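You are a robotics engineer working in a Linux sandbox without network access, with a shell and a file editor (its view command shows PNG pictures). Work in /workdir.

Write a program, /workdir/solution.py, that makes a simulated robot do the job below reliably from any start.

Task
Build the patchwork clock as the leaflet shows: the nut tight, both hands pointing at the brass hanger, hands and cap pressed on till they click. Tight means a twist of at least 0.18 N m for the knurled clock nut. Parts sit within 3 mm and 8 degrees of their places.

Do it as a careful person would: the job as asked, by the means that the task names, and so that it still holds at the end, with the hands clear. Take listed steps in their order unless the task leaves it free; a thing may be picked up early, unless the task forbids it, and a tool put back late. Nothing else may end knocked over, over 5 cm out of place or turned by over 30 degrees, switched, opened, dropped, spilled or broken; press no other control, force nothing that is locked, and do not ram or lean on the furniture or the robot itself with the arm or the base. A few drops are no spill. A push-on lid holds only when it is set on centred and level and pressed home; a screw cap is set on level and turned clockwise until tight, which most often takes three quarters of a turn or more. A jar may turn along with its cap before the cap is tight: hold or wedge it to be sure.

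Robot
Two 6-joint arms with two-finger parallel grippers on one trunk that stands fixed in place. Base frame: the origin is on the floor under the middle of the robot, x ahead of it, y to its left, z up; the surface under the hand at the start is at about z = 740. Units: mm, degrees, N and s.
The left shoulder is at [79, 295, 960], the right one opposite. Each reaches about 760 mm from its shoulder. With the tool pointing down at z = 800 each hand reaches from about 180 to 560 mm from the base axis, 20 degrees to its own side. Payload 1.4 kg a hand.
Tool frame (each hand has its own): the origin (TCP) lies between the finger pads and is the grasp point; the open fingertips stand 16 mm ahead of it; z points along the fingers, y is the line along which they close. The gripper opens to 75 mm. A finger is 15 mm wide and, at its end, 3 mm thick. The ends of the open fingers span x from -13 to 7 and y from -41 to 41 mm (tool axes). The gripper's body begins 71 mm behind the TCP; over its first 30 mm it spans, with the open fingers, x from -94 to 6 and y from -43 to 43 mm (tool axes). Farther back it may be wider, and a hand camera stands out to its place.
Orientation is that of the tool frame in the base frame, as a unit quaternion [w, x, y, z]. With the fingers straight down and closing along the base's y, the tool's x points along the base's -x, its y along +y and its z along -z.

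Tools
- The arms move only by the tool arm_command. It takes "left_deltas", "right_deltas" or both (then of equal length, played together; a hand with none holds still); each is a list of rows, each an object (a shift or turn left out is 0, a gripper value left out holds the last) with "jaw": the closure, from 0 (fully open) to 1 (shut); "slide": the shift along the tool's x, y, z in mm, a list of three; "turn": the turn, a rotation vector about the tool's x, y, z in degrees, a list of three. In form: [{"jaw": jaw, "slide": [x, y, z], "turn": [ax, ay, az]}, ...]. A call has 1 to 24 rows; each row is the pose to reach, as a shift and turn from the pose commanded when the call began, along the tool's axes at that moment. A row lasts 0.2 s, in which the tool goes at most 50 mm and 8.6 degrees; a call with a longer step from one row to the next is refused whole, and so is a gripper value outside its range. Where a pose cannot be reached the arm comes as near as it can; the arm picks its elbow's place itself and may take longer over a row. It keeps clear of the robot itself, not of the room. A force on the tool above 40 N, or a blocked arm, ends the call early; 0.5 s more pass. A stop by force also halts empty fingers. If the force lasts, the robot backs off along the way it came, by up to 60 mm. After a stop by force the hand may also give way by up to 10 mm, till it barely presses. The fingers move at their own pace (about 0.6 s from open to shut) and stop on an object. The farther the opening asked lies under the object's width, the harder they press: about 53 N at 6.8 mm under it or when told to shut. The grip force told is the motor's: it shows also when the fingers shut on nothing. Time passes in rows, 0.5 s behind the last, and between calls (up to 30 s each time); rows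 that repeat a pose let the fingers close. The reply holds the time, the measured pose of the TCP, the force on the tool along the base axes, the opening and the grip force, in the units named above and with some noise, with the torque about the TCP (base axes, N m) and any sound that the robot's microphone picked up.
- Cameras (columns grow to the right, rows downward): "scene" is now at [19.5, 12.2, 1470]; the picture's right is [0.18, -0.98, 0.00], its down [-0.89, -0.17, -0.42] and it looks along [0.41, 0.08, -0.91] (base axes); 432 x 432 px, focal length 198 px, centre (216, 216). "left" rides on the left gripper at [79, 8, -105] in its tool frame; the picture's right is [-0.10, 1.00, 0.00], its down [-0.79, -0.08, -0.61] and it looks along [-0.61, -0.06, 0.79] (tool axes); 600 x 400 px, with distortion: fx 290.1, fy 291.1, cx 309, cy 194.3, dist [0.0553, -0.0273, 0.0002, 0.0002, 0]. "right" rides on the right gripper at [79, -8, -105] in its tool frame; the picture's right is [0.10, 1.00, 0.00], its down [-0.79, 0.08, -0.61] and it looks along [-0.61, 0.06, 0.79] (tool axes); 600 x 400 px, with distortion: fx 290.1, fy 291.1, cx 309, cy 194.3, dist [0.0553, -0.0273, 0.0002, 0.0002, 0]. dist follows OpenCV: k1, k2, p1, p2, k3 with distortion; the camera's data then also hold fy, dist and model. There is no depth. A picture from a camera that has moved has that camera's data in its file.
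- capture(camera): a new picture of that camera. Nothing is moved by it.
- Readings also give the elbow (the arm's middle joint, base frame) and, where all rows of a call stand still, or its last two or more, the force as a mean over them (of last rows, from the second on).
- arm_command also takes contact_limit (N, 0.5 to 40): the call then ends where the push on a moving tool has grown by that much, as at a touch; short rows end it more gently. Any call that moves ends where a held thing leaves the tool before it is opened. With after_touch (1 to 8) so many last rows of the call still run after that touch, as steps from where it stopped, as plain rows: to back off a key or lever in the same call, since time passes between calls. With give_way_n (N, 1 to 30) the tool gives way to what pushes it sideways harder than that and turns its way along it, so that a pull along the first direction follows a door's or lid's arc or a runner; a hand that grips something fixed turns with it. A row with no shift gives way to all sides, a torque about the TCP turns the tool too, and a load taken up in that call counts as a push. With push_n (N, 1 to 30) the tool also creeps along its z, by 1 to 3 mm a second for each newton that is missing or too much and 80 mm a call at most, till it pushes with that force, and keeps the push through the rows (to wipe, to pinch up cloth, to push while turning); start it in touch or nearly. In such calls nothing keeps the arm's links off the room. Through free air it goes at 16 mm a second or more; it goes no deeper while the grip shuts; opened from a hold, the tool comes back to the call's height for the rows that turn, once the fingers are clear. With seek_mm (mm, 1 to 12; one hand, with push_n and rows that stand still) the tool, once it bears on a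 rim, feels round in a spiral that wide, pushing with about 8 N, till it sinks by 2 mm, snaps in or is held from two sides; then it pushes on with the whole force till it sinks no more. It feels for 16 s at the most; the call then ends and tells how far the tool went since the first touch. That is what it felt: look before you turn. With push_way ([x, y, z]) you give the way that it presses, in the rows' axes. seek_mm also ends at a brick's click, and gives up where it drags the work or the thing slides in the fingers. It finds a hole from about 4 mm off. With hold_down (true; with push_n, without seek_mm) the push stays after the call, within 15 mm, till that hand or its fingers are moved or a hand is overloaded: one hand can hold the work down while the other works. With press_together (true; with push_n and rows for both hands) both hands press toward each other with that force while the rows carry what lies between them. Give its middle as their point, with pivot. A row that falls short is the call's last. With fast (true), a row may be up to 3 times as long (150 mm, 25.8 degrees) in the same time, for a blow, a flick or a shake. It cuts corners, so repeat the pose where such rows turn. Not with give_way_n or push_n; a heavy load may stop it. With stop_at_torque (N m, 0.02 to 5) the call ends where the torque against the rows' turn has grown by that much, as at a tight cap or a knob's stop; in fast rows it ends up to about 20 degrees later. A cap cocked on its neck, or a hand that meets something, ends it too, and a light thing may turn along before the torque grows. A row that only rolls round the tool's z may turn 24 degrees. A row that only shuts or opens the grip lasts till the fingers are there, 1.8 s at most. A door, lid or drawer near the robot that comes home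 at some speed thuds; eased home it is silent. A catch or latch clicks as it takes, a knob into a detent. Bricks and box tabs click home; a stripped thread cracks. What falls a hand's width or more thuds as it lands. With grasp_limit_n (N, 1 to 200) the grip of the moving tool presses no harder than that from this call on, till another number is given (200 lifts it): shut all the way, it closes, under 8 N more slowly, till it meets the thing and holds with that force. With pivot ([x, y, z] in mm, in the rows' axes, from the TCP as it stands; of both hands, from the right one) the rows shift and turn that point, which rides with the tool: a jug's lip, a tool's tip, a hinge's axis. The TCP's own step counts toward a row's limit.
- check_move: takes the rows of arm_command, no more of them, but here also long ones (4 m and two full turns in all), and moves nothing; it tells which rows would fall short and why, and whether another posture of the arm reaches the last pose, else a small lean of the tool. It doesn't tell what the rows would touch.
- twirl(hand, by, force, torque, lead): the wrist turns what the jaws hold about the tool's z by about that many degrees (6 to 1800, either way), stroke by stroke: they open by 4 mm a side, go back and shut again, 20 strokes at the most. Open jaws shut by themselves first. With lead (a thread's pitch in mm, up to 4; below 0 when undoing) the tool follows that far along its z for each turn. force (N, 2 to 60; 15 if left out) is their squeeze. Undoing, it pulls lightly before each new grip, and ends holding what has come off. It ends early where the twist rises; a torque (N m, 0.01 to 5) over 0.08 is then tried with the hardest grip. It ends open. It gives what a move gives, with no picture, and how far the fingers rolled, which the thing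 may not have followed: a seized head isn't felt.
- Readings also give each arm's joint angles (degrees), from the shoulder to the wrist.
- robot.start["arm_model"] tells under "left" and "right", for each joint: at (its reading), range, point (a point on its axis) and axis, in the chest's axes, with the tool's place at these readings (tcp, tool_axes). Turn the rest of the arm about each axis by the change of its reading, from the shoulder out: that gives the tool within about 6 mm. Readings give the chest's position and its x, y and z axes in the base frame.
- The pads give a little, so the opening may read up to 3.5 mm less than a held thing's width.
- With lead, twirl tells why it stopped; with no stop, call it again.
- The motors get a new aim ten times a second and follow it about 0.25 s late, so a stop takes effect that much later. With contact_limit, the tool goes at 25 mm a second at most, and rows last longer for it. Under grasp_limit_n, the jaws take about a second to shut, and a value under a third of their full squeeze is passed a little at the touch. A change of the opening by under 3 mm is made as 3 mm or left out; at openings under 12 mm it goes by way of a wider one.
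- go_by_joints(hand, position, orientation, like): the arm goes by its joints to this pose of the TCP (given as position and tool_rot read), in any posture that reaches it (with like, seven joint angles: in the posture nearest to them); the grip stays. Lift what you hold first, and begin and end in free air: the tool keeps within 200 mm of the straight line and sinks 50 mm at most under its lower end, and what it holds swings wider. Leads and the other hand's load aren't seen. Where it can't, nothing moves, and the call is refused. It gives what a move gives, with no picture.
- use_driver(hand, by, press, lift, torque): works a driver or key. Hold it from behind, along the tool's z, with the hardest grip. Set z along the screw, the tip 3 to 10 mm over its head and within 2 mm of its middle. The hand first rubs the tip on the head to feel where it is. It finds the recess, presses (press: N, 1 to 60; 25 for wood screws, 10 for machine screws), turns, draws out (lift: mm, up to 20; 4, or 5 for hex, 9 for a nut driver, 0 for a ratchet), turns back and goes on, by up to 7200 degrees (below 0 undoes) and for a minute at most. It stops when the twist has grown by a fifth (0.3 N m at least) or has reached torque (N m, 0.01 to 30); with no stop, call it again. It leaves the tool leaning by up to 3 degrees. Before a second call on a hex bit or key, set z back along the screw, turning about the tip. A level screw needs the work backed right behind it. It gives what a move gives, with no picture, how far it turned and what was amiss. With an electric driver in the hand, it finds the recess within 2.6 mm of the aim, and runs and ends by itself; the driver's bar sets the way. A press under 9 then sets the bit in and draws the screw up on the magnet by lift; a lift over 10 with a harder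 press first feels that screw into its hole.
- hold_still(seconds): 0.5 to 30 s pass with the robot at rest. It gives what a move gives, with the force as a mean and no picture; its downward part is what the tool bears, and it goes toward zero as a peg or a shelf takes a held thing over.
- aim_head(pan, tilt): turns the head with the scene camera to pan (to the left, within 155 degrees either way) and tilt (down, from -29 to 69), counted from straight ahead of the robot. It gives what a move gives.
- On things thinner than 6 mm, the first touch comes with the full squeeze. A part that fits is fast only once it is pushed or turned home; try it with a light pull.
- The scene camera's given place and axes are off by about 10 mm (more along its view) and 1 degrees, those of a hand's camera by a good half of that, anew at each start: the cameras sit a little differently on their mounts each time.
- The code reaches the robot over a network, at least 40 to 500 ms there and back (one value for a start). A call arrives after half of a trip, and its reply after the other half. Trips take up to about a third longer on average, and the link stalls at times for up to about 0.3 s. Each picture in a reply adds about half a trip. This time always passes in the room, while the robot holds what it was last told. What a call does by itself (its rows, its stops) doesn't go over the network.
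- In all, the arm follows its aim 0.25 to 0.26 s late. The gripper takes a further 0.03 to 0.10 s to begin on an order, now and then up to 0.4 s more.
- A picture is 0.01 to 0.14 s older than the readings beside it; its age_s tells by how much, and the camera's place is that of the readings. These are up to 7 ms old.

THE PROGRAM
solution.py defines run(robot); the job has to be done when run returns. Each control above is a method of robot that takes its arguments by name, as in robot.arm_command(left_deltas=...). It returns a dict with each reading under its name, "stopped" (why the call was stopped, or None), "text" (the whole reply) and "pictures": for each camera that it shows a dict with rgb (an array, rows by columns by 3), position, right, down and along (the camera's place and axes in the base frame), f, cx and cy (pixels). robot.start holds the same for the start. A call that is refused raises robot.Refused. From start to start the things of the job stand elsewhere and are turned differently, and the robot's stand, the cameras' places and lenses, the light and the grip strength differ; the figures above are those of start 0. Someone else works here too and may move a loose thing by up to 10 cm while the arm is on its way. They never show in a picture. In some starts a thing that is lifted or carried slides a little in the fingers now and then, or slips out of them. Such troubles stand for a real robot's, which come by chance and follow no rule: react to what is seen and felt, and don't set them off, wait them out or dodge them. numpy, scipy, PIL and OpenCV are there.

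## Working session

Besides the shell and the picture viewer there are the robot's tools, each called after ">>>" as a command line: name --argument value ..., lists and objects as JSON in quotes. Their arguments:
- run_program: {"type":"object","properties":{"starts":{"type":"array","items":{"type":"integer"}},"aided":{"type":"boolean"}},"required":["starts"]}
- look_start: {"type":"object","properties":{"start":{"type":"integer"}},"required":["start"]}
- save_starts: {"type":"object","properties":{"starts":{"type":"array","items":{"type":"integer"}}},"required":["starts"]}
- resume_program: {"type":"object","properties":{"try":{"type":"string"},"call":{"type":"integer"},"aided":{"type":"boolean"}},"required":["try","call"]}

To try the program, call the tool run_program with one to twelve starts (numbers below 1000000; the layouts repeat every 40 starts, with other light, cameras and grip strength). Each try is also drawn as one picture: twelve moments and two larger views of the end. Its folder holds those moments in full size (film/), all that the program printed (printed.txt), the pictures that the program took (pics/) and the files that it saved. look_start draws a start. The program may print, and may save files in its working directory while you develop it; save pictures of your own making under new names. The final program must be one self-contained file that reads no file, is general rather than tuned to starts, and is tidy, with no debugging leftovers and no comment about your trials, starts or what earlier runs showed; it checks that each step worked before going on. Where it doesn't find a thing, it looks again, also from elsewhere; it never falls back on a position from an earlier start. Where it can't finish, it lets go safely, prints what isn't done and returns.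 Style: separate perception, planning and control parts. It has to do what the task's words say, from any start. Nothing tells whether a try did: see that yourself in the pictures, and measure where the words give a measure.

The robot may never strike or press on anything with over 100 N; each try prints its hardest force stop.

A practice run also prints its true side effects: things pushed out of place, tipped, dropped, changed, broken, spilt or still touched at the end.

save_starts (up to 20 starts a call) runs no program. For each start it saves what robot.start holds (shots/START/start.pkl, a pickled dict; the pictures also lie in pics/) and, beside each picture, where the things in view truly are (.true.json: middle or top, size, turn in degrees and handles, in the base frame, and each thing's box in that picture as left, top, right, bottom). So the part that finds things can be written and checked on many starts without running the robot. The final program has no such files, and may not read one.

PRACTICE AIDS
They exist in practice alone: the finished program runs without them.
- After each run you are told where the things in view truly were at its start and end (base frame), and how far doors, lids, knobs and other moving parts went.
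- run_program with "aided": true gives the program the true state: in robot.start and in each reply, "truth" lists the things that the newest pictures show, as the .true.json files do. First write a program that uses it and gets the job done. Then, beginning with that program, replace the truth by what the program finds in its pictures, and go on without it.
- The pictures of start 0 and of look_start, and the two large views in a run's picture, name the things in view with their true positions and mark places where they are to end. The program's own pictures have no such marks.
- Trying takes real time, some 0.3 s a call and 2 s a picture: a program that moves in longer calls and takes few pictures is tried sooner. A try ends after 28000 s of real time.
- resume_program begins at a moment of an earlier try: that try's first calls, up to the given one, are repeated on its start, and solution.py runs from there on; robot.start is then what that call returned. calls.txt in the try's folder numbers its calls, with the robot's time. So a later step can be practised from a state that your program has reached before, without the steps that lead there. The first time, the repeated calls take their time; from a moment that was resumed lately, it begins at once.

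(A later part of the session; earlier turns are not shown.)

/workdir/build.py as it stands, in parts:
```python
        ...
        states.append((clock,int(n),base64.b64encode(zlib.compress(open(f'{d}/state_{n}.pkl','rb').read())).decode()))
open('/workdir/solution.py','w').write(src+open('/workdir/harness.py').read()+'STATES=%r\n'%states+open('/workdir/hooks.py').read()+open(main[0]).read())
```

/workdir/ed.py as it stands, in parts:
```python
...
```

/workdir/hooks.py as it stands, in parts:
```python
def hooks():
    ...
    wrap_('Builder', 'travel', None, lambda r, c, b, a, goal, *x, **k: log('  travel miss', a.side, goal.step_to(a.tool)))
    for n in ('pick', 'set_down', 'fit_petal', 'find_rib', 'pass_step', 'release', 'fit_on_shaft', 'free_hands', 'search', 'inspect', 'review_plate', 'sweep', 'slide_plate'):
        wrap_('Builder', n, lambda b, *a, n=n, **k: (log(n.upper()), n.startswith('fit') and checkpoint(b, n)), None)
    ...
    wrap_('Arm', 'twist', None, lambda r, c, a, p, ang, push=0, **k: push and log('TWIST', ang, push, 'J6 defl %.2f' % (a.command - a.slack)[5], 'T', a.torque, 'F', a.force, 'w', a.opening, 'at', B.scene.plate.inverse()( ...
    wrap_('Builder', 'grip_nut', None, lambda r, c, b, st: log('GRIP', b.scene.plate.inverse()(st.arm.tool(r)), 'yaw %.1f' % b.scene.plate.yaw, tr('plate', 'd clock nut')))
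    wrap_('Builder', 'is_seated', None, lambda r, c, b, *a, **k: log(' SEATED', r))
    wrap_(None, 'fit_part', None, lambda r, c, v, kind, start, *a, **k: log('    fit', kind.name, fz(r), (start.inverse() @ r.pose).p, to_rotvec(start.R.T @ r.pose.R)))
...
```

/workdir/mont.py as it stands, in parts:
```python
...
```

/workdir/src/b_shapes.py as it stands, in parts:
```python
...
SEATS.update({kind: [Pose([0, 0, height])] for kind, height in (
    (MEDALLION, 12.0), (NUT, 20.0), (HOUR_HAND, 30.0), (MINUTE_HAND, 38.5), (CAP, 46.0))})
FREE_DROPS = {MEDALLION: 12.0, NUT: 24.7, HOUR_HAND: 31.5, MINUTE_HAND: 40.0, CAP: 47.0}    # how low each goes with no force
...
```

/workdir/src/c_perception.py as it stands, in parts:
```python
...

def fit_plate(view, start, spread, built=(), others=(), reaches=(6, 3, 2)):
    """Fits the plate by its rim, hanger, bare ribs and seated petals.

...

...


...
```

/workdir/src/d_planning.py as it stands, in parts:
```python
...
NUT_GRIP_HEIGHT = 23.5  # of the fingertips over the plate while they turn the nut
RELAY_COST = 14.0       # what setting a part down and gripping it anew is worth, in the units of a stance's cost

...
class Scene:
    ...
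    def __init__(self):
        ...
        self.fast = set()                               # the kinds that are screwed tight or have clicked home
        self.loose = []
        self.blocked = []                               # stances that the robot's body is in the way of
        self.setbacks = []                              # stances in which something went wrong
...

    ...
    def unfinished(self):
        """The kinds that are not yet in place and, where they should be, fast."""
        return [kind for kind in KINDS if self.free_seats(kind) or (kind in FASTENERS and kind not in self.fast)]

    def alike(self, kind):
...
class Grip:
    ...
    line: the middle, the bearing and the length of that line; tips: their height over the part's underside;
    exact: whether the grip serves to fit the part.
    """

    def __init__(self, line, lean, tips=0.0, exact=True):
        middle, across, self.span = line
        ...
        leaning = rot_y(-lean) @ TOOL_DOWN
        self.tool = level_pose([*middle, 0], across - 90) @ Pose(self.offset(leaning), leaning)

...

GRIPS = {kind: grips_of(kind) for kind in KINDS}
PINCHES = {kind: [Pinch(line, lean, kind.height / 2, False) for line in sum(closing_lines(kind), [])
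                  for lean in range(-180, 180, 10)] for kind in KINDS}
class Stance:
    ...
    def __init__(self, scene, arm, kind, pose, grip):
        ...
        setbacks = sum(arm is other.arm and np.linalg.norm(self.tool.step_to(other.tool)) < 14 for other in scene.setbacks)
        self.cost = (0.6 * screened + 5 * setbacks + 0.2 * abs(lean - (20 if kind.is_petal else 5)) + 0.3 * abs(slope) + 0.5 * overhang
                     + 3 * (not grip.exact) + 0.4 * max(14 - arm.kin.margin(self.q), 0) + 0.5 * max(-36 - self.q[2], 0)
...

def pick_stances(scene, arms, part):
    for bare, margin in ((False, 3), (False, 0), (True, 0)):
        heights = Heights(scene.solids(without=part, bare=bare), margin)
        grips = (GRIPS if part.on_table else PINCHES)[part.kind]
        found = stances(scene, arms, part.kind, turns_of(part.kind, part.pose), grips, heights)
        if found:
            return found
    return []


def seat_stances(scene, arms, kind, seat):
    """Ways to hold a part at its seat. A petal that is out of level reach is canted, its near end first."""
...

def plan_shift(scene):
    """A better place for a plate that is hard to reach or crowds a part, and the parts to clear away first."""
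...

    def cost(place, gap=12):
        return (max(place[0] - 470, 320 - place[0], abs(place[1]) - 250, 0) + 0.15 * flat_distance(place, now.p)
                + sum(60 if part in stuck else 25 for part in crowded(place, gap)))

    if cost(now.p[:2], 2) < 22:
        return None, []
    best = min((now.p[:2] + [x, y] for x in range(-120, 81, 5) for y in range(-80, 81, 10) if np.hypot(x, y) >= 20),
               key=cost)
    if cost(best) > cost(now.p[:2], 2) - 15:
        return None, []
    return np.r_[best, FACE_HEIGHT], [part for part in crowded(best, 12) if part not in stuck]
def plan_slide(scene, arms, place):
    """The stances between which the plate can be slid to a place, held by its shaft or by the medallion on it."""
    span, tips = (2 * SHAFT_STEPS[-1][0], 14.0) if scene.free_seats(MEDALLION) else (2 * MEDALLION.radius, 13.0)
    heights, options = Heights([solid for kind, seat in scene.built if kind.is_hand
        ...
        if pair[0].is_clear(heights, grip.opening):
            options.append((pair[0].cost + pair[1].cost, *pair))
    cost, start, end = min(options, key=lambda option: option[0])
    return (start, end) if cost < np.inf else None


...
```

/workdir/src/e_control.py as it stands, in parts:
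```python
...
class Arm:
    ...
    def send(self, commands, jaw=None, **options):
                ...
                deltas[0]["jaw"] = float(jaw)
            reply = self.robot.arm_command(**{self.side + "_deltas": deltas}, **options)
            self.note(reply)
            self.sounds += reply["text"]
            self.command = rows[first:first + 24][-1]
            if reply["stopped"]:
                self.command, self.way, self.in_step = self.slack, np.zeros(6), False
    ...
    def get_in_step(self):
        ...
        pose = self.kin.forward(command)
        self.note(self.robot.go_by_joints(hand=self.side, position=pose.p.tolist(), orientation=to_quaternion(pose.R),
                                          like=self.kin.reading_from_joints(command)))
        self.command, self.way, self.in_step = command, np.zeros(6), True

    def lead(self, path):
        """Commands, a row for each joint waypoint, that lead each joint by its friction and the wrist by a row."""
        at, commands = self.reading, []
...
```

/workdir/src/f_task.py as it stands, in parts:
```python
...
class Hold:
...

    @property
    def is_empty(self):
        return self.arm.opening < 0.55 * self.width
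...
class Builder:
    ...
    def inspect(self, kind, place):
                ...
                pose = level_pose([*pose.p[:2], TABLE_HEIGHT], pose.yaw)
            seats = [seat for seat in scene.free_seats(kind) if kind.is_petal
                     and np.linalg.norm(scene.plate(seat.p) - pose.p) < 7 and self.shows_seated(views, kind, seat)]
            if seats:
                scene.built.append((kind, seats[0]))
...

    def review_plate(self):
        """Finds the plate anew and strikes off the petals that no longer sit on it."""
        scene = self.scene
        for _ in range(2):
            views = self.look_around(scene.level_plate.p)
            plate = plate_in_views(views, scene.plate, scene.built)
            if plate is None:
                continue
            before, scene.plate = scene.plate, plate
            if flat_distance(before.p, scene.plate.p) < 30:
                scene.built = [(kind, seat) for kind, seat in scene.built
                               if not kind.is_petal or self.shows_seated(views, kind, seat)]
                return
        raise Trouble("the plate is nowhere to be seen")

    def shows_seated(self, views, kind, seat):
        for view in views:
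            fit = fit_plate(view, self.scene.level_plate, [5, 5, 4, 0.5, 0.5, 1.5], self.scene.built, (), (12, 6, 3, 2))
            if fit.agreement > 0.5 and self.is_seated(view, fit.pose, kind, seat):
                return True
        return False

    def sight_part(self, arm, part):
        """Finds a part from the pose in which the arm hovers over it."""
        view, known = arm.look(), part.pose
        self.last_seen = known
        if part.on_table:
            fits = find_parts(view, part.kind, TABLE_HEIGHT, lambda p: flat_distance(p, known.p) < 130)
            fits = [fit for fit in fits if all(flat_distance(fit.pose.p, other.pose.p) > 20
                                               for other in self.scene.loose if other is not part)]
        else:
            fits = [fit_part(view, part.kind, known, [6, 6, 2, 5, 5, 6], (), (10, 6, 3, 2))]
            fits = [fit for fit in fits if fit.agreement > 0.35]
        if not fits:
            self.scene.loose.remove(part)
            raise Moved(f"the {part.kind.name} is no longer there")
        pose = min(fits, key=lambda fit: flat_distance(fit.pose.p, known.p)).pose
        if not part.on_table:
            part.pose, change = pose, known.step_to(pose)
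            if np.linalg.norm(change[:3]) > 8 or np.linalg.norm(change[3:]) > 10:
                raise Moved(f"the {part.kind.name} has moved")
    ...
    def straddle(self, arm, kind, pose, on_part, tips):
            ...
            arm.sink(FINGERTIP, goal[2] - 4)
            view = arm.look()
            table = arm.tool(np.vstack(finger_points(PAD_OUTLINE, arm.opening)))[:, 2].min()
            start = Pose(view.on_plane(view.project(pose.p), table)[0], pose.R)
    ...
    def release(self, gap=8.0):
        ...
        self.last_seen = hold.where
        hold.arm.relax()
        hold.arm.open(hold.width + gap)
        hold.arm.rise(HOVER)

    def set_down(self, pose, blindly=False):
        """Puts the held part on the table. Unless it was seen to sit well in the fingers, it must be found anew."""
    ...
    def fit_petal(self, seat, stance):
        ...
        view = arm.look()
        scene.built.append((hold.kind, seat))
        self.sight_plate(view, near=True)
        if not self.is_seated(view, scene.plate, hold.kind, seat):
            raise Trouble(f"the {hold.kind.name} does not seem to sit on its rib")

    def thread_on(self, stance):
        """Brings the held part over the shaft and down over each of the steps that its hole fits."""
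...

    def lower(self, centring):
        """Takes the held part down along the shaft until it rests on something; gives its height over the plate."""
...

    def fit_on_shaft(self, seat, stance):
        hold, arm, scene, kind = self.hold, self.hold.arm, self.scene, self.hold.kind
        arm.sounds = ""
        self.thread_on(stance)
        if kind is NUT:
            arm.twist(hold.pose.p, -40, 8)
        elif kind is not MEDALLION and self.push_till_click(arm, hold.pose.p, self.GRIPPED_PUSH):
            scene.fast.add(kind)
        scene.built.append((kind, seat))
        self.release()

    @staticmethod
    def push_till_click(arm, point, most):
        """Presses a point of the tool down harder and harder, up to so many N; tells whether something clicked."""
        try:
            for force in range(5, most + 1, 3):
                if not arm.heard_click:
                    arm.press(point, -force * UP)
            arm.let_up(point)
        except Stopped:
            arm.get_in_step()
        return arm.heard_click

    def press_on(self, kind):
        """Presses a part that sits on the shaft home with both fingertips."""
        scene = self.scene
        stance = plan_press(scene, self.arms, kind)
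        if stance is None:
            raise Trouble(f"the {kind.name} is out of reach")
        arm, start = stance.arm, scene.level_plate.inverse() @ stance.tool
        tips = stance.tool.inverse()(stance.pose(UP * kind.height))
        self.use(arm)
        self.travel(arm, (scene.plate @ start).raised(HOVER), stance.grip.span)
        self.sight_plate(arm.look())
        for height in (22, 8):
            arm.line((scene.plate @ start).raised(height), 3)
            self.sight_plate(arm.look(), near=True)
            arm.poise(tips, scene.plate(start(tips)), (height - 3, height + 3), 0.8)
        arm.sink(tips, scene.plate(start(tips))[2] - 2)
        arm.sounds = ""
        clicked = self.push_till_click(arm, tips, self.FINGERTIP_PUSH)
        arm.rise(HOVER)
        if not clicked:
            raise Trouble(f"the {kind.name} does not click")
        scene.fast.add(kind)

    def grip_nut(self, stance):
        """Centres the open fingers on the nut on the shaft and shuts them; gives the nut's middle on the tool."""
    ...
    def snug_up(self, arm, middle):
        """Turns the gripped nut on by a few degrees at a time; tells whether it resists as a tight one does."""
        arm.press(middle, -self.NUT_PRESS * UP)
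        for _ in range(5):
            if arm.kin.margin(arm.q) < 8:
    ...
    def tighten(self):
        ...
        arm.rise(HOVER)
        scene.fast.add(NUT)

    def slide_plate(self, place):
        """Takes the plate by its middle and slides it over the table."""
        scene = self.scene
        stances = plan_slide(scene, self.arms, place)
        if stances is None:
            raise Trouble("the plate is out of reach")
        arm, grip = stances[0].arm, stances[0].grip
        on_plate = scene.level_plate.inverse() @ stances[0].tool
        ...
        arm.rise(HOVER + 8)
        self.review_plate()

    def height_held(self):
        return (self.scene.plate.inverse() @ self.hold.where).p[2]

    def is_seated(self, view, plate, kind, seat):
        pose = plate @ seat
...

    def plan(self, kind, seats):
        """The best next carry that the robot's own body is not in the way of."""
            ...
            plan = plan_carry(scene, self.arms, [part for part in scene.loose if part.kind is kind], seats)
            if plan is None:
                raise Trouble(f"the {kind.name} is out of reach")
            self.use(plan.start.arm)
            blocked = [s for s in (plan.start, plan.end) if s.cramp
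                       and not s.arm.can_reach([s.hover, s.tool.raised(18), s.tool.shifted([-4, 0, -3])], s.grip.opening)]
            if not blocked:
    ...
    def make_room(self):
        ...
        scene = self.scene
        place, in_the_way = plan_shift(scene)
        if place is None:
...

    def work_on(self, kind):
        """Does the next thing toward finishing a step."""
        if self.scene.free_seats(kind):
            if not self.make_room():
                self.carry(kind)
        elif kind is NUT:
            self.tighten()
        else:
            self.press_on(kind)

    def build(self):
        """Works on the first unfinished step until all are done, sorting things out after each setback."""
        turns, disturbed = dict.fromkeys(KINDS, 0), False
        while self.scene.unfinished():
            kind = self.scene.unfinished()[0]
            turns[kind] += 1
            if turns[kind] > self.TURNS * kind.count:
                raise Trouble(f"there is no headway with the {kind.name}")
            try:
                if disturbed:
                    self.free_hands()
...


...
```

View /workdir/runs/035_start0/film.png

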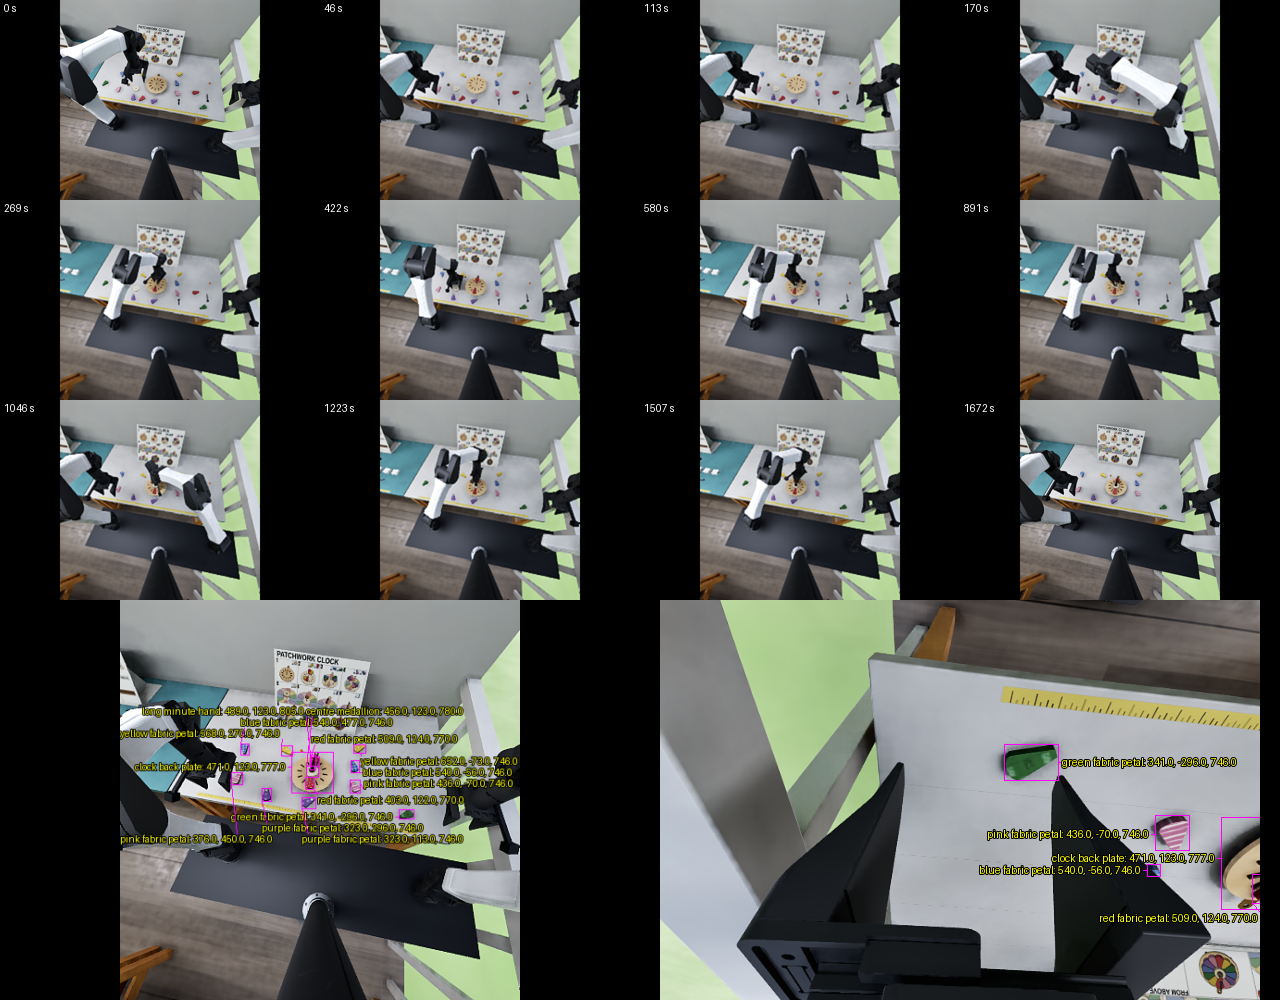

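```bash
cd /workdir; ls shots | tr '\n' ' '; ls shots/15 shots/15/pics; cat > tfar.py <<'EOF'
from dev import *
b=state('034_start0',73)
for a in b.arms: a.kin.offsets=np.zeros(6)
for s in range(20):
    T={}
    for f in glob.glob(f'shots/{s}/**/*.true.json',recursive=True):
        J=json.load(open(f));J=J if isinstance(J,list) else J.get('things',J)
        for t in J: T[(t['name'],tuple(t['centre']))]=t
    sc=Scene();P=[t for t in T.values() if 'plate' in t['name']][0];y=P['yaw']+90
    sc.plate=level_pose([*(np.array(P['centre'][:2])-15*rot_z(y)[:2,0]),FACE_HEIGHT],y)
    for t in T.values():
        k=[k for k in KINDS if k.name.split()[0] in t['name'].split()]
        if k:
            k=k[0];pose=level_pose([*t['centre'][:2],740],t['yaw']+90)
            if k.is_hand: pose=pose@Pose([-(k.radius-9)/2,0,0])
            sc.loose.append(Part(k,pose))
    out=[]
    for p in sc.loose:
        st=pick_stances(sc,b.arms,p);r=min(flat_distance(p.pose.p,a.kin.base) for a in b.arms)
        if len(st)<4 or r>640: out.append((p.kind.name,p.pose.p[:2].round(),round(r),len(st)))
    print(s,len(sc.loose),sc.plate.p[:2].round(),out)
EOF
python tfar.py
```

```text
0 1 10 11 12 13 14 15 16 17 18 19 2 3 4 5 6 7 8 9 shots/15:
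pics
start.pkl

shots/15/pics:
000_left.json
000_left.png
000_left.true.json
000_right.json
000_right.png
000_right.true.json
000_scene.json
000_scene.png
000_scene.true.json
0 15 [480. 125.] []
1 15 [380. -11.] []
2 15 [327.  86.] []
3 15 [505. 154.] [('pink petal', array([ 681., -188.]), 631, 2)]
4 15 [381. 107.] []
5 15 [396.  62.] []
6 15 [480.  75.] []
7 15 [380.  75.] []
8 15 [505.  80.] []
9 15 [394.  13.] []
10 15 [380.  25.] []
11 15 [380.  75.] []
12 15 [465. 157.] [('blue petal', array([658.,  63.]), 643, 0)]
13 15 [403. 156.] []
14 15 [434. 156.] []
15 15 [530. 125.] [('yellow petal', array([695., -25.]), 692, 0), ('pink petal', array([692., 317.]), 632, 3)]
16 15 [357. 134.] []
17 15 [554. 150.] []
18 15 [382. -39.] []
19 15 [499. 152.] [('pink petal', array([651., -26.]), 651, 1)]
```

```bash
cd /workdir; cat > tmp/e7.py <<'EOF'
from ed import *
sub(A,"[-148.0, -88, -58, -88, -88, -118]","[-148.0, -88, -62, -88, -88, -118]")
sub(B,"(HOUR_HAND, 30.0), (MINUTE_HAND, 38.5), (CAP, 46.0))})","(HOUR_HAND, 30.0), (MINUTE_HAND, 38.0), (CAP, 46.0))})")
sub(D,'''    exact: whether the grip serves to fit the part.
    """

    def __init__(self, line, lean, tips=0.0, exact=True):''','''    exact: whether the grip serves to fit the part; short: by how much the middles of the pads stop short of the line.
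    """

    def __init__(self, line, lean, tips=0.0, exact=True, short=0.0):''')
sub(D,"@ Pose(self.offset(leaning), leaning)","@ Pose(self.offset(leaning), leaning).shifted([-short, 0, 0])")
sub(D,'''GRIPS = {kind: grips_of(kind) for kind in KINDS}
''','''def far_grips_of(kind):
    """Rough grips for the very end of an arm's reach; the part turns to fit the pads as they close."""
    narrow_end = [((-17, 0), way, 20.0) for way in (90, -90)] if kind.is_petal else []
    return [Grip((middle, across + skew, span), 47, 2.0 * kind.is_petal, False, short)
            for middle, across, span in sum(closing_lines(kind), narrow_end) for skew in (0, -8, 8, -16, 16)
            for short in (0, 4)]


GRIPS = {kind: grips_of(kind) for kind in KINDS}
FAR_GRIPS = {kind: far_grips_of(kind) for kind in KINDS}
''')
between(D,'def pick_stances','def seat_stances','''def pick_stances(scene, arms, part):
    choices = [GRIPS, FAR_GRIPS] if part.on_table else [PINCHES]
    for (bare, margin), grips in itertools.product([(False, 3), (False, 0), (True, 0)], choices):
        heights = Heights(scene.solids(without=part, bare=bare), margin)
        found = stances(scene, arms, part.kind, turns_of(part.kind, part.pose), grips[part.kind], heights)
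        if found:
            return found
    return []


''')
between(D,'''        self.cost = (0.6 * screened''','''    @property
    def hover''','''        stretch = max(flat_distance(pose.p, arm.kin.base) - PRESS_REACH, 0) * (pose.p[2] > FACE_HEIGHT + 8)
        self.cost = (0.2 * abs(lean - (20 if kind.is_petal else 5)) + 0.3 * abs(slope) + 0.01 * abs(self.q[5])
                     + 0.4 * max(14 - arm.kin.margin(self.q), 0) + 0.5 * max(-36 - self.q[2], 0) + 0.1 * stretch
                     + 0.6 * screened + 0.5 * overhang + 0.03 * self.cramp ** 2 + 5 * setbacks
                     + 3 * (not grip.exact) + 2 * (kind.is_hand and grip.tool.R[0, 0] < 0))

''')
sub(D,"RELAY_COST = 14.0 ","PRESS_REACH = 390.0     # out to here an arm is stiff enough to press hard and to work on the shaft\nRELAY_COST = 14.0 ")
sub(D,"def plan_shift(scene):","def plan_shift(scene, arms):")
between(D,'''    def cost(place, gap=12):''','''    if cost(best) >''','''    def cost(place, gap=12):
        stretch = min(flat_distance(place, arm.kin.base) for arm in arms) - PRESS_REACH
        return (max(place[0] - 470, 320 - place[0], abs(place[1]) - 250, 0 if scene.unfinished()[0].is_petal else stretch, 0)
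                + 0.15 * flat_distance(place, now.p) + sum(60 if part in stuck else 25 for part in crowded(place, gap)))

    if cost(now.p[:2], 2) < 22:
        return None, []
    best = min((now.p[:2] + [x, y] for x in range(-120, 81, 5) for y in range(-120, 121, 10) if np.hypot(x, y) >= 20),
               key=cost)
''')
sub(F,"plan_shift(scene)","plan_shift(scene, self.arms)")
sub(D,'''        self.loose = []
''','''        self.skews = {}                                 # by how many degrees each hand is seen to miss the hanger
        self.loose = []
''')
sub(D,'''        """The kinds that are not yet in place and, where they should be, fast."""
        return [kind for kind in KINDS if self.free_seats(kind) or (kind in FASTENERS and kind not in self.fast)]
''','''        """The kinds that are not yet in place and, where they should be, fast and pointing the right way."""
        return [kind for kind in KINDS if self.free_seats(kind) or (kind in FASTENERS and kind not in self.fast)
                or abs(self.skews.get(kind, 0)) > 4.5]

    def doubtful(self):
        """The built parts that could still come off or be set right: the petals, or else the last on the shaft."""
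        on_shaft = [(kind, seat) for kind, seat in self.built if not kind.is_petal]
        return on_shaft[-1:] or list(self.built)
''')
sub(C,'''def fit_plate(view''','''def seated_pose(view, kind, pose, behind):
    """A part's pose if the picture shows it in the given one, a hand perhaps a little turned; else None."""
    starts = [pose @ level_pose([0, 0, 0], yaw) for yaw in (range(-24, 25, 6) if kind.is_hand else [0])]
    fit = max((fit_part(view, kind, start, [1.5, 1.5, 1.5, 3, 3, 3], behind, (8, 4, 2)) for start in starts),
              key=lambda fit: fit.points * fit.agreement)
    seen = Pose(fit.pose.p, pose.R) if kind.is_hand else fit.pose
    return fit.pose if fit.agreement > 0.45 and apparent_shift(view, kind.solids[0], pose, seen) < 2.6 else None


def fit_plate(view''')

# ---- task
sub(F,'''            seats = [seat for seat in scene.free_seats(kind) if kind.is_petal
                     and np.linalg.norm(scene.plate(seat.p) - pose.p) < 7 and self.shows_seated(views, kind, seat)]
''','''            seats = [seat for seat in scene.free_seats(kind) if np.linalg.norm(scene.plate(seat.p) - pose.p) < 7
                     and self.shows_seated(self.plate_sightings(views), kind, seat)]
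''')
between(F,'    def review_plate(self):','    def sight_part(','''    def review_plate(self):
        """Finds the plate anew and strikes off the parts that no longer sit on it."""
        scene = self.scene
        for _ in range(2):
            views = self.look_around(scene.level_plate.p)
            plate = plate_in_views(views, scene.plate, scene.built)
            if plate is None:
                continue
            before, scene.plate = scene.plate, plate
            if flat_distance(before.p, scene.plate.p) < 30:
                sightings = self.plate_sightings(views)
                for kind, seat in scene.doubtful():
                    if sightings and not self.shows_seated(sightings, kind, seat) and kind not in scene.fast:
                        scene.built.remove((kind, seat))
                return
        raise Trouble("the plate is nowhere to be seen")

    def plate_sightings(self, views):
        """The pictures that show the plate, each with the plate's pose as seen in it."""
        scene = self.scene
        fits = [fit_plate(view, scene.level_plate, [5, 5, 4, 0.5, 0.5, 1.5], scene.built, (), (12, 6, 3, 2)) for view in views]
        return [(view, fit.pose) for view, fit in zip(views, fits) if fit.agreement > 0.5]

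    def shows_seated(self, sightings, kind, seat):
        """Whether any of the sightings shows a part on its seat. Notes how well a hand points."""
        scene, skews = self.scene, []
        slack = 0 if kind.is_petal or kind in scene.fast else (FREE_DROPS[kind] - seat.p[2]) / 2
        for view, plate in sightings:
            pose = plate @ seat.raised(slack)
            seen = seated_pose(view, kind, pose, scene.screens(plate, kind, pose, view.camera.p))
            if seen is not None:
                skews.append(wrap(seen.yaw - pose.yaw))
        if skews and kind.is_hand:
            scene.skews[kind] = float(np.median(skews))
        return bool(skews)

    def check_seat(self, arm, kind, seat):
        """Makes sure, from above a part that the arm has just left, that it sits in its place."""
        view = arm.look()
        self.sight_plate(view)
        if not self.shows_seated([(view, self.scene.plate)], kind, seat):
            raise Trouble(f"the {kind.name} does not seem to sit in its place")

''')
between(F,'''        view = arm.look()
        scene.built.append((hold.kind, seat))''','''    def thread_on(''','''        scene.built.append((hold.kind, seat))
        self.check_seat(arm, hold.kind, seat)

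''')
between(F,'    def thread_on(self','    def lower(self','''    def aim_at_shaft(self, stance):
        """Brings the held part to just over the tip of the shaft."""
        hold, arm, scene = self.hold, self.hold.arm, self.scene
        turn = scene.level_plate.R.T @ stance.pose.R
        self.travel(arm, hold.tool_for(scene.plate @ Pose(UP * (SHAFT_HEIGHT + 17), turn)))
        self.observe(near=False)
        for height in (9, 3):
            arm.line(hold.tool_for(scene.plate @ Pose(UP * (SHAFT_HEIGHT + height), turn)), 3, free=height > 5)
            self.observe()

    def thread_on(self):
        """Takes the held part down over each step of the shaft that its hole fits; tells whether it stayed on it."""
        kind = self.hold.kind
        clearances = {top: kind.hole - radius for radius, top in SHAFT_STEPS if radius < kind.hole}
        while True:
            rest = self.lower(centring=bool(clearances))
            level = min([*clearances, FREE_DROPS[kind]], key=lambda level: abs(level - rest))
            if level not in clearances:
                break
            self.pass_step(level, clearances[level])
            clearances = {top: clearance for top, clearance in clearances.items() if top < level}
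        self.observe(near=False)
        return rest < level + 3 and flat_distance(self.hold.where.p, self.scene.plate(UP * rest)) < 3.5

''')
between(F,'    def fit_on_shaft(self','    @staticmethod\n    def push_till','''    def fit_on_shaft(self, seat, stance):
        hold, arm, scene, kind = self.hold, self.hold.arm, self.scene, self.hold.kind
        arm.sounds = ""
        for _ in range(3):
            self.aim_at_shaft(stance)
            if self.thread_on() or arm.heard_click:
                break
            arm.rise(SHAFT_HEIGHT + 12 - self.height_held())
        else:
            raise Trouble(f"the {kind.name} does not go down the shaft")
        skew = wrap(hold.where.yaw - scene.plate.yaw)
        if kind.is_hand and abs(skew) > 2:
            arm.twist(hold.pose.p, -skew, 2)
        if kind is NUT:
            arm.twist(hold.pose.p, -40, 8)
        elif kind is not MEDALLION and self.push_till_click(arm, hold.pose.p, self.GRIPPED_PUSH):
            scene.fast.add(kind)
        self.release()
        scene.built.append((kind, seat))
        self.check_seat(arm, kind, seat)

''')
sub(F,'''        scene.fast.add(kind)

    def grip_nut(self, stance):
        """Centres the open fingers on the nut on the shaft and shuts them; gives the nut's middle on the tool."""
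        arm, scene = stance.arm, self.scene
        self.sight_plate(arm.look(), near=True)
        place = scene.plate(UP * NUT_GRIP_HEIGHT)
        arm.poise(stance.grip.tool.inverse().p, place, (-1.8, 1.8), 2.0)
        arm.squeeze(200)
        if abs(arm.opening - 2 * NUT.radius + 1.5) > 3:
            raise Trouble("the fingers missed the nut")
        return arm.tool.inverse()(place) * [1, 0, 1]
''','''        scene.fast.add(kind)
        self.check_seat(arm, kind, SEATS[kind][0])

    def reach_down(self, stance, opening):
        """Takes the open fingers down to a stance at the shaft; gives that stance's tool pose on the plate."""
        arm, scene = stance.arm, self.scene
        on_plate = scene.level_plate.inverse() @ stance.tool
        self.use(arm)
        self.travel(arm, (scene.plate @ on_plate).raised(HOVER + 8), opening)
        self.sight_plate(arm.look())
        arm.line((scene.plate @ on_plate).raised(2), 4)
        return on_plate

    def grip_on_shaft(self, stance, force):
        """Centres the open fingers on the shaft and shuts them; gives the gripped thing's middle on the tool."""
        arm, scene = stance.arm, self.scene
        self.sight_plate(arm.look(), near=True)
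        place = scene.plate(UP * (stance.pose.p[2] - FACE_HEIGHT))
        arm.poise(stance.grip.tool.inverse().p, place, (-1.8, 1.8), 2.0)
        arm.squeeze(force)
        if abs(arm.opening - stance.grip.span + 1.2) > 3:
            raise Trouble("the fingers missed their hold at the shaft")
        return arm.tool.inverse()(place) * [1, 0, 1]

    @staticmethod
    def let_go(arm, opening, height=HOVER):
        arm.relax()
        arm.open(opening)
        arm.rise(height)

    def set_hand(self, kind):
        """Turns a hand on the shaft until it points at the hanger."""
        scene, seat = self.scene, SEATS[kind][0]
        found = seat_stances(scene, self.arms, kind, seat @ level_pose(UP, scene.skews[kind]))
        if not found:
            raise Trouble(f"the {kind.name} is out of reach")
        arm = found[0].arm
        self.reach_down(found[0], 32)
        middle = self.grip_on_shaft(found[0], 200)
        arm.press(middle, -10 * UP)
        arm.twist(middle, -scene.skews[kind], 10)
        self.let_go(arm, 32)
        self.check_seat(arm, kind, seat)
''')
between(F,'''        arm, start = stance.arm, scene.level_plate.inverse() @ stance.tool
        self.use(arm)
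        self.travel(arm, (scene.plate @ start).raised(HOVER), 40)''','''            arm.press(middle, -self.NUT_PRESS * UP)
            try:''','''        arm, start = stance.arm, self.reach_down(stance, 40)
        for _ in range(3000 // stroke):
            middle, first = self.grip_on_shaft(stance, 200), arm.tool
''')
sub(F,'''        arm.relax()
        arm.open(40)
        arm.rise(HOVER)
        scene.fast.add(NUT)
''','''        scene.fast.add(NUT)
        self.let_go(arm, 40)
''')
between(F,'''        arm, grip = stances[0].arm, stances[0].grip''','''        self.review_plate()

    def height_held''','''        arm, span = stance.arm, stance.grip.span
        self.reach_down(stance, min(span + 26, FULL_OPENING))
        self.grip_on_shaft(stance, 30)
        held, shift = arm.tool.inverse() @ scene.plate, (place - scene.plate.p) * [1, 1, 0]
        arm.line(arm.tool.shifted(shift * (1 + 5 / np.linalg.norm(shift))), 4, free=False)
        scene.plate, scene.reserved = arm.tool @ held, []
        self.let_go(arm, span + 18, HOVER + 8)
''')
sub(F,'''        stances = plan_slide(scene, self.arms, place)
        if stances is None:''','''        stance = plan_slide(scene, self.arms, place)
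        if stance is None:''')
sub(D,'''"""The stances between which the plate can be slid to a place, held by its shaft or by the medallion on it."""
    span, tips = (2 * SHAFT_STEPS[-1][0], 14.0) if scene.free_seats(MEDALLION) else (2 * MEDALLION.radius, 13.0)''','''"""The stance from which the plate can be slid to a place, held by its shaft or by the medallion on it."""
    span, tips = (2 * SHAFT_STEPS[-1][0], 18.0) if scene.free_seats(MEDALLION) else (2 * MEDALLION.radius, 15.0)''')
sub(D,'''            options.append((pair[0].cost + pair[1].cost, *pair))
    cost, start, end = min(options, key=lambda option: option[0])
    return (start, end) if cost < np.inf else None
''','''            options.append((pair[0].cost + pair[1].cost, pair[0]))
    cost, start = min(options, key=lambda option: option[0])
    return start if cost < np.inf else None
''')
between(F,'    def is_seated(self','    def plan(self','')
sub(F,'''            if plan is None:
                raise Trouble(f"the {kind.name} is out of reach")
            self.use''','''            if plan is None:
                self.last_seen = next(part.pose for part in scene.loose if part.kind is kind)
                scene.loose = [part for part in scene.loose if part.kind is not kind]
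                raise Trouble(f"the {kind.name} is out of reach")
            self.use''')
between(F,'    def work_on(self',None,'''    def work_on(self, kind):
        """Does the next thing toward finishing a step."""
        if self.scene.free_seats(kind):
            if not self.make_room():
                self.carry(kind)
        elif kind is NUT:
            self.tighten()
        elif kind not in self.scene.fast:
            self.press_on(kind)
        else:
            self.set_hand(kind)

    def build(self):
        """Works on the first unfinished step until all are done, sorting things out after each setback."""
        scene, turns, in_doubt = self.scene, dict.fromkeys(KINDS, 0), False
        while scene.unfinished():
            kind = scene.unfinished()[0]
            turns[kind] += 1
            if turns[kind] > self.TURNS * kind.count:
                raise Trouble(f"there is no headway with the {kind.name}")
            try:
                if in_doubt:
                    self.free_hands()
                    self.review_plate()
                    in_doubt = False
                if scene.unfinished()[:1] == [kind]:
                    self.work_on(kind)
                in_doubt = kind.is_petal and MEDALLION in scene.unfinished()[:1]
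            except Trouble as trouble:
                print(f"{trouble}; trying again")
                in_doubt = in_doubt or not isinstance(trouble, Moved)

    def withdraw(self):
        """Leaves both hands empty and clear of the work."""
        for _ in range(3):
            try:
                self.free_hands()
                for arm in self.arms:
                    self.park(arm)
                return
            except Trouble as trouble:
                print(trouble)


def run(robot):
    builder = Builder(robot)
    try:
        builder.take_stock()
        builder.build()
    except Trouble as trouble:
        print(f"stopping: {trouble}")
    builder.withdraw()
    left = builder.scene.unfinished()
    print("not done: " + ", ".join(kind.name for kind in left) if left else "the clock is built")
''')
sub(E,'''            reply = self.robot.arm_command(**{self.side + "_deltas": deltas}, **options)
''','''            try:
                reply = self.robot.arm_command(**{self.side + "_deltas": deltas}, **options)
            except self.robot.Refused as refusal:
                raise Trouble(f"a move of the {self.side} arm was refused: {refusal}")
''')
sub(E,'''        self.note(self.robot.go_by_joints(hand=self.side, position=pose.p.tolist(), orientation=to_quaternion(pose.R),
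                                          like=self.kin.reading_from_joints(command)))
''','''        try:
            self.note(self.robot.go_by_joints(hand=self.side, position=pose.p.tolist(), orientation=to_quaternion(pose.R),
                                              like=self.kin.reading_from_joints(command)))
        except self.robot.Refused:
            command = self.command
''')
sub('hooks.py',"wrap_('Builder', 'grip_nut', None, lambda r, c, b, st:","wrap_('Builder', 'grip_on_shaft', None, lambda r, c, b, st, f:")
sub('hooks.py',"wrap_('Builder', 'is_seated', None, lambda r, c, b, *a, **k: log(' SEATED', r))","wrap_('Builder', 'shows_seated', None, lambda r, c, b, s, kind, *a, **k: log(' SEATED', kind.name, r, len(s), b.scene.skews.get(kind, '')))")
sub('hooks.py',"'slide_plate'):","'slide_plate', 'set_hand', 'tighten', 'press_on'):")
EOF
PYTHONPATH=. python tmp/e7.py && python tfar.py | grep petal; grep -n "def press_on" -A24 src/f_task.py | head -5
```

```text
3 15 [505. 154.] [('pink petal', array([ 681., -188.]), 631, 2)]
12 15 [465. 157.] [('blue petal', array([658.,  63.]), 643, 2)]
15 15 [530. 125.] [('yellow petal', array([695., -25.]), 692, 0), ('pink petal', array([692., 317.]), 632, 3)]
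19 15 [499. 152.] [('pink petal', array([651., -26.]), 651, 1)]
498:    def press_on(self, kind):
499-        """Presses a part that sits on the shaft home with both fingertips."""
500-        scene = self.scene
501-        stance = plan_press(scene, self.arms, kind)
502-        if stance is None:
```

```bash
cd /workdir; ls; wc -l src/*.py; cat build.py; cat main_all.py; cat main5.py; cat harness.py
```

```text
an1.py
an2.py
an3.py
an4.py
an5.py
an6.py
base0.py
base1.py
build.py
cal0.py
ctl0.py
dev.py
ed.py
fails.py
fing0.py
fing1.py
fitplate.py
harness.py
hooks.py
kin0.py
lg
main1.py
main2.py
main3.py
main4.py
main5.py
main_all.py
mont.py
pics
probe.py
reach.py
runs
sf.py
shapefit.py
shots
show.py
solution.py
src
start0
t1.py
t10.py
t11.py
t12.py
t13.py
t14.py
t15.py
t16.py
t2.py
t3.py
t4.py
t5.py
t6.py
t7.py
t8.py
t9.py
tb2.py
tb3.py
tbench.py
tcal.py
tcal2.py
tfar.py
thand1.py
tlag.py
tmed0.py
tmed1.py
tmp
tnear.py
tpl.py
tplat.py
tplate.py
tplmove.py
tseat.py
tseat2.py
tstock.py
ttrace.py
util.py
vis0.py
zoom.py
   194 src/a_geometry.py
   116 src/b_shapes.py
   620 src/c_perception.py
   528 src/d_planning.py
   279 src/e_control.py
   738 src/f_task.py
  2475 total
#!/usr/bin/env python
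"""build.py [main.py] [run:call ...]  ->  solution.py with the dev harness; 'final' -> the clean file"""
import sys,glob,base64,zlib,re
src=''.join(open(f).read() for f in sorted(glob.glob('/workdir/src/*.py')))
if sys.argv[1:]==['final']:
    open('/workdir/solution.py','w').write(src);sys.exit()
main=[a for a in sys.argv[1:] if a.endswith('.py')] or ['main_all.py'];states=[]
for a in sys.argv[1:]:
    if ':' in a:
        run,n=a.split(':');d='/workdir/runs/'+run
        clock=int(re.search(r'\[%s (\d+)s\] CHECKPOINT'%n,open(d+'/log.txt').read())[1])
        states.append((clock,int(n),base64.b64encode(zlib.compress(open(f'{d}/state_{n}.pkl','rb').read())).decode()))
open('/workdir/solution.py','w').write(src+open('/workdir/harness.py').read()+'STATES=%r\n'%states+open('/workdir/hooks.py').read()+open(main[0]).read())
def main(b):
    if not STATE: b.take_stock()
    b.build()
LIMIT = 900
def main(b):
    if not STATE: b.take_stock()
    Scene.unfinished = lambda s, f=Scene.unfinished: [k for k in f(s) if k not in PETALS[1:]]
    try: b.build()
    except Trouble as e: print('gave up', e); b.free_hands()
    b.look_around(b.scene.level_plate.p, 2)
    for a in b.arms: b.park(a)


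# ======================================================================== DEV HARNESS
import pickle, io, base64, time, functools, traceback, re, os, zlib
np.set_printoptions(precision=2, suppress=True, linewidth=220)
LOGF = None
def log(*a):
    global LOGF
    if LOGF is None: LOGF = open('log.txt', 'w')
    print(f'[{SPY.n} {SPY.clock:.0f}s]', *a, file=LOGF); LOGF.flush()
class Spy:
    def __init__(s, robot, n=0):
        s.truth = []; s.limit = globals().get('LIMIT', 1300)
        s.robot, s.start, s.Refused, s.n, s.pics, s.clock = robot, robot.start, robot.Refused, n, 0, 0
        s.f = open('replies.pkl', 'wb'); s.keep(('start', {}, robot.start)); s.last = robot.start
    def keep(s, item):
        name, kw, r = item
        r = dict(r); r['pictures'] = {c: {**p, 'rgb': cv2.imencode('.png', p['rgb'], [cv2.IMWRITE_PNG_COMPRESSION, 1])[1]} for c, p in r.get('pictures', {}).items()}
        pickle.dump((s.n, name, kw, r), s.f); s.f.flush()
    def __getattr__(s, name):
        f = getattr(s.robot, name)
        def call(**kw):
            if s.n > s.limit: raise RuntimeError('call limit')
            try: r = f(**kw)
            except s.Refused as e:
                log('REFUSED', name, e); raise
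            s.n += 1; s.clock = r.get('clock', s.clock); s.keep((name, kw, r)); s.last = r
            if r.get('truth'): s.truth = r['truth']
            extra = [l for l in r['text'].splitlines() if not re.match(r'^(clock|left_|right_|chest|head pan|stops so far|pictures?\b|\w+ joints allow)', l.strip()) and l.strip()]
            if name != 'capture' and (extra or r['stopped']): log('  TEXT', name, r['stopped'], ' | '.join(extra)[:400])
            return r
        return call
def _shared():
    d = {}
    for i, k in enumerate(KINDS):
        d['K%d' % i] = k
        for j, g in enumerate(GRIPS[k]): d['G%d_%d' % (i, j)] = g
        for j, g in enumerate(PINCHES[k]): d['P%d_%d' % (i, j)] = g
    for i, s in enumerate(PETAL_SEATS): d['S%d' % i] = s
    for k, s in globals().get('SEATS', {}).items():
        for j, t in enumerate(s):
            if not k.is_petal: d['T%s%d' % (k.name, j)] = t
    return d
def dump_state(b):
    ids = {id(v): k for k, v in _shared().items() if k[0] not in 'GP'}; ids[id(SPY)] = 'robot'
    for k, v in globals().items():
        if isinstance(v, type) and v.__module__ == Pose.__module__: ids[id(v)] = 'C' + k
    class P(pickle.Pickler):
        def persistent_id(s, o): return ids.get(id(o))
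    f = io.BytesIO(); P(f, 2).dump(b); return f.getvalue()
def load_state(data, robot=None):
    d = _shared(); d['robot'] = robot
    class U(pickle.Unpickler):
        def persistent_load(s, k): return globals()[k[1:]] if k[0] == 'C' else d.get(k, GRIPS[PETALS[0]][0])
    b = U(io.BytesIO(data)).load()
    for k, v in vars(Scene()).items(): vars(b.scene).setdefault(k, v)
    return b
def checkpoint(b, tag=''):
    open('state_%d.pkl' % SPY.n, 'wb').write(dump_state(b)); log('CHECKPOINT', SPY.n, tag)
def wrap_(owner, name, before=None, after=None):
    g = globals(); f = g.get(name) if owner is None else getattr(g.get(owner), name, None)
    if f is None: return
    @functools.wraps(f)
    def w(*a, **k):
        c = before(*a, **k) if before else None
        try: r = f(*a, **k)
        except Trouble as e:
            if not getattr(e, 'told', 0): e.told = 1; log('TROUBLE in', name, e)
            raise
        if after: after(r, c, *a, **k)
        return r
    if owner is None: g[name] = w
    else: setattr(g[owner], name, w)
def pz(p): return f'{p.p} rv{to_rotvec(p.R)}'
def fz(f): return f'ag {f.agreement:.2f} n {f.points} vis {f.visible:.2f}'
def install():
    for line in HOOKS: line()
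HOOKS = []
```

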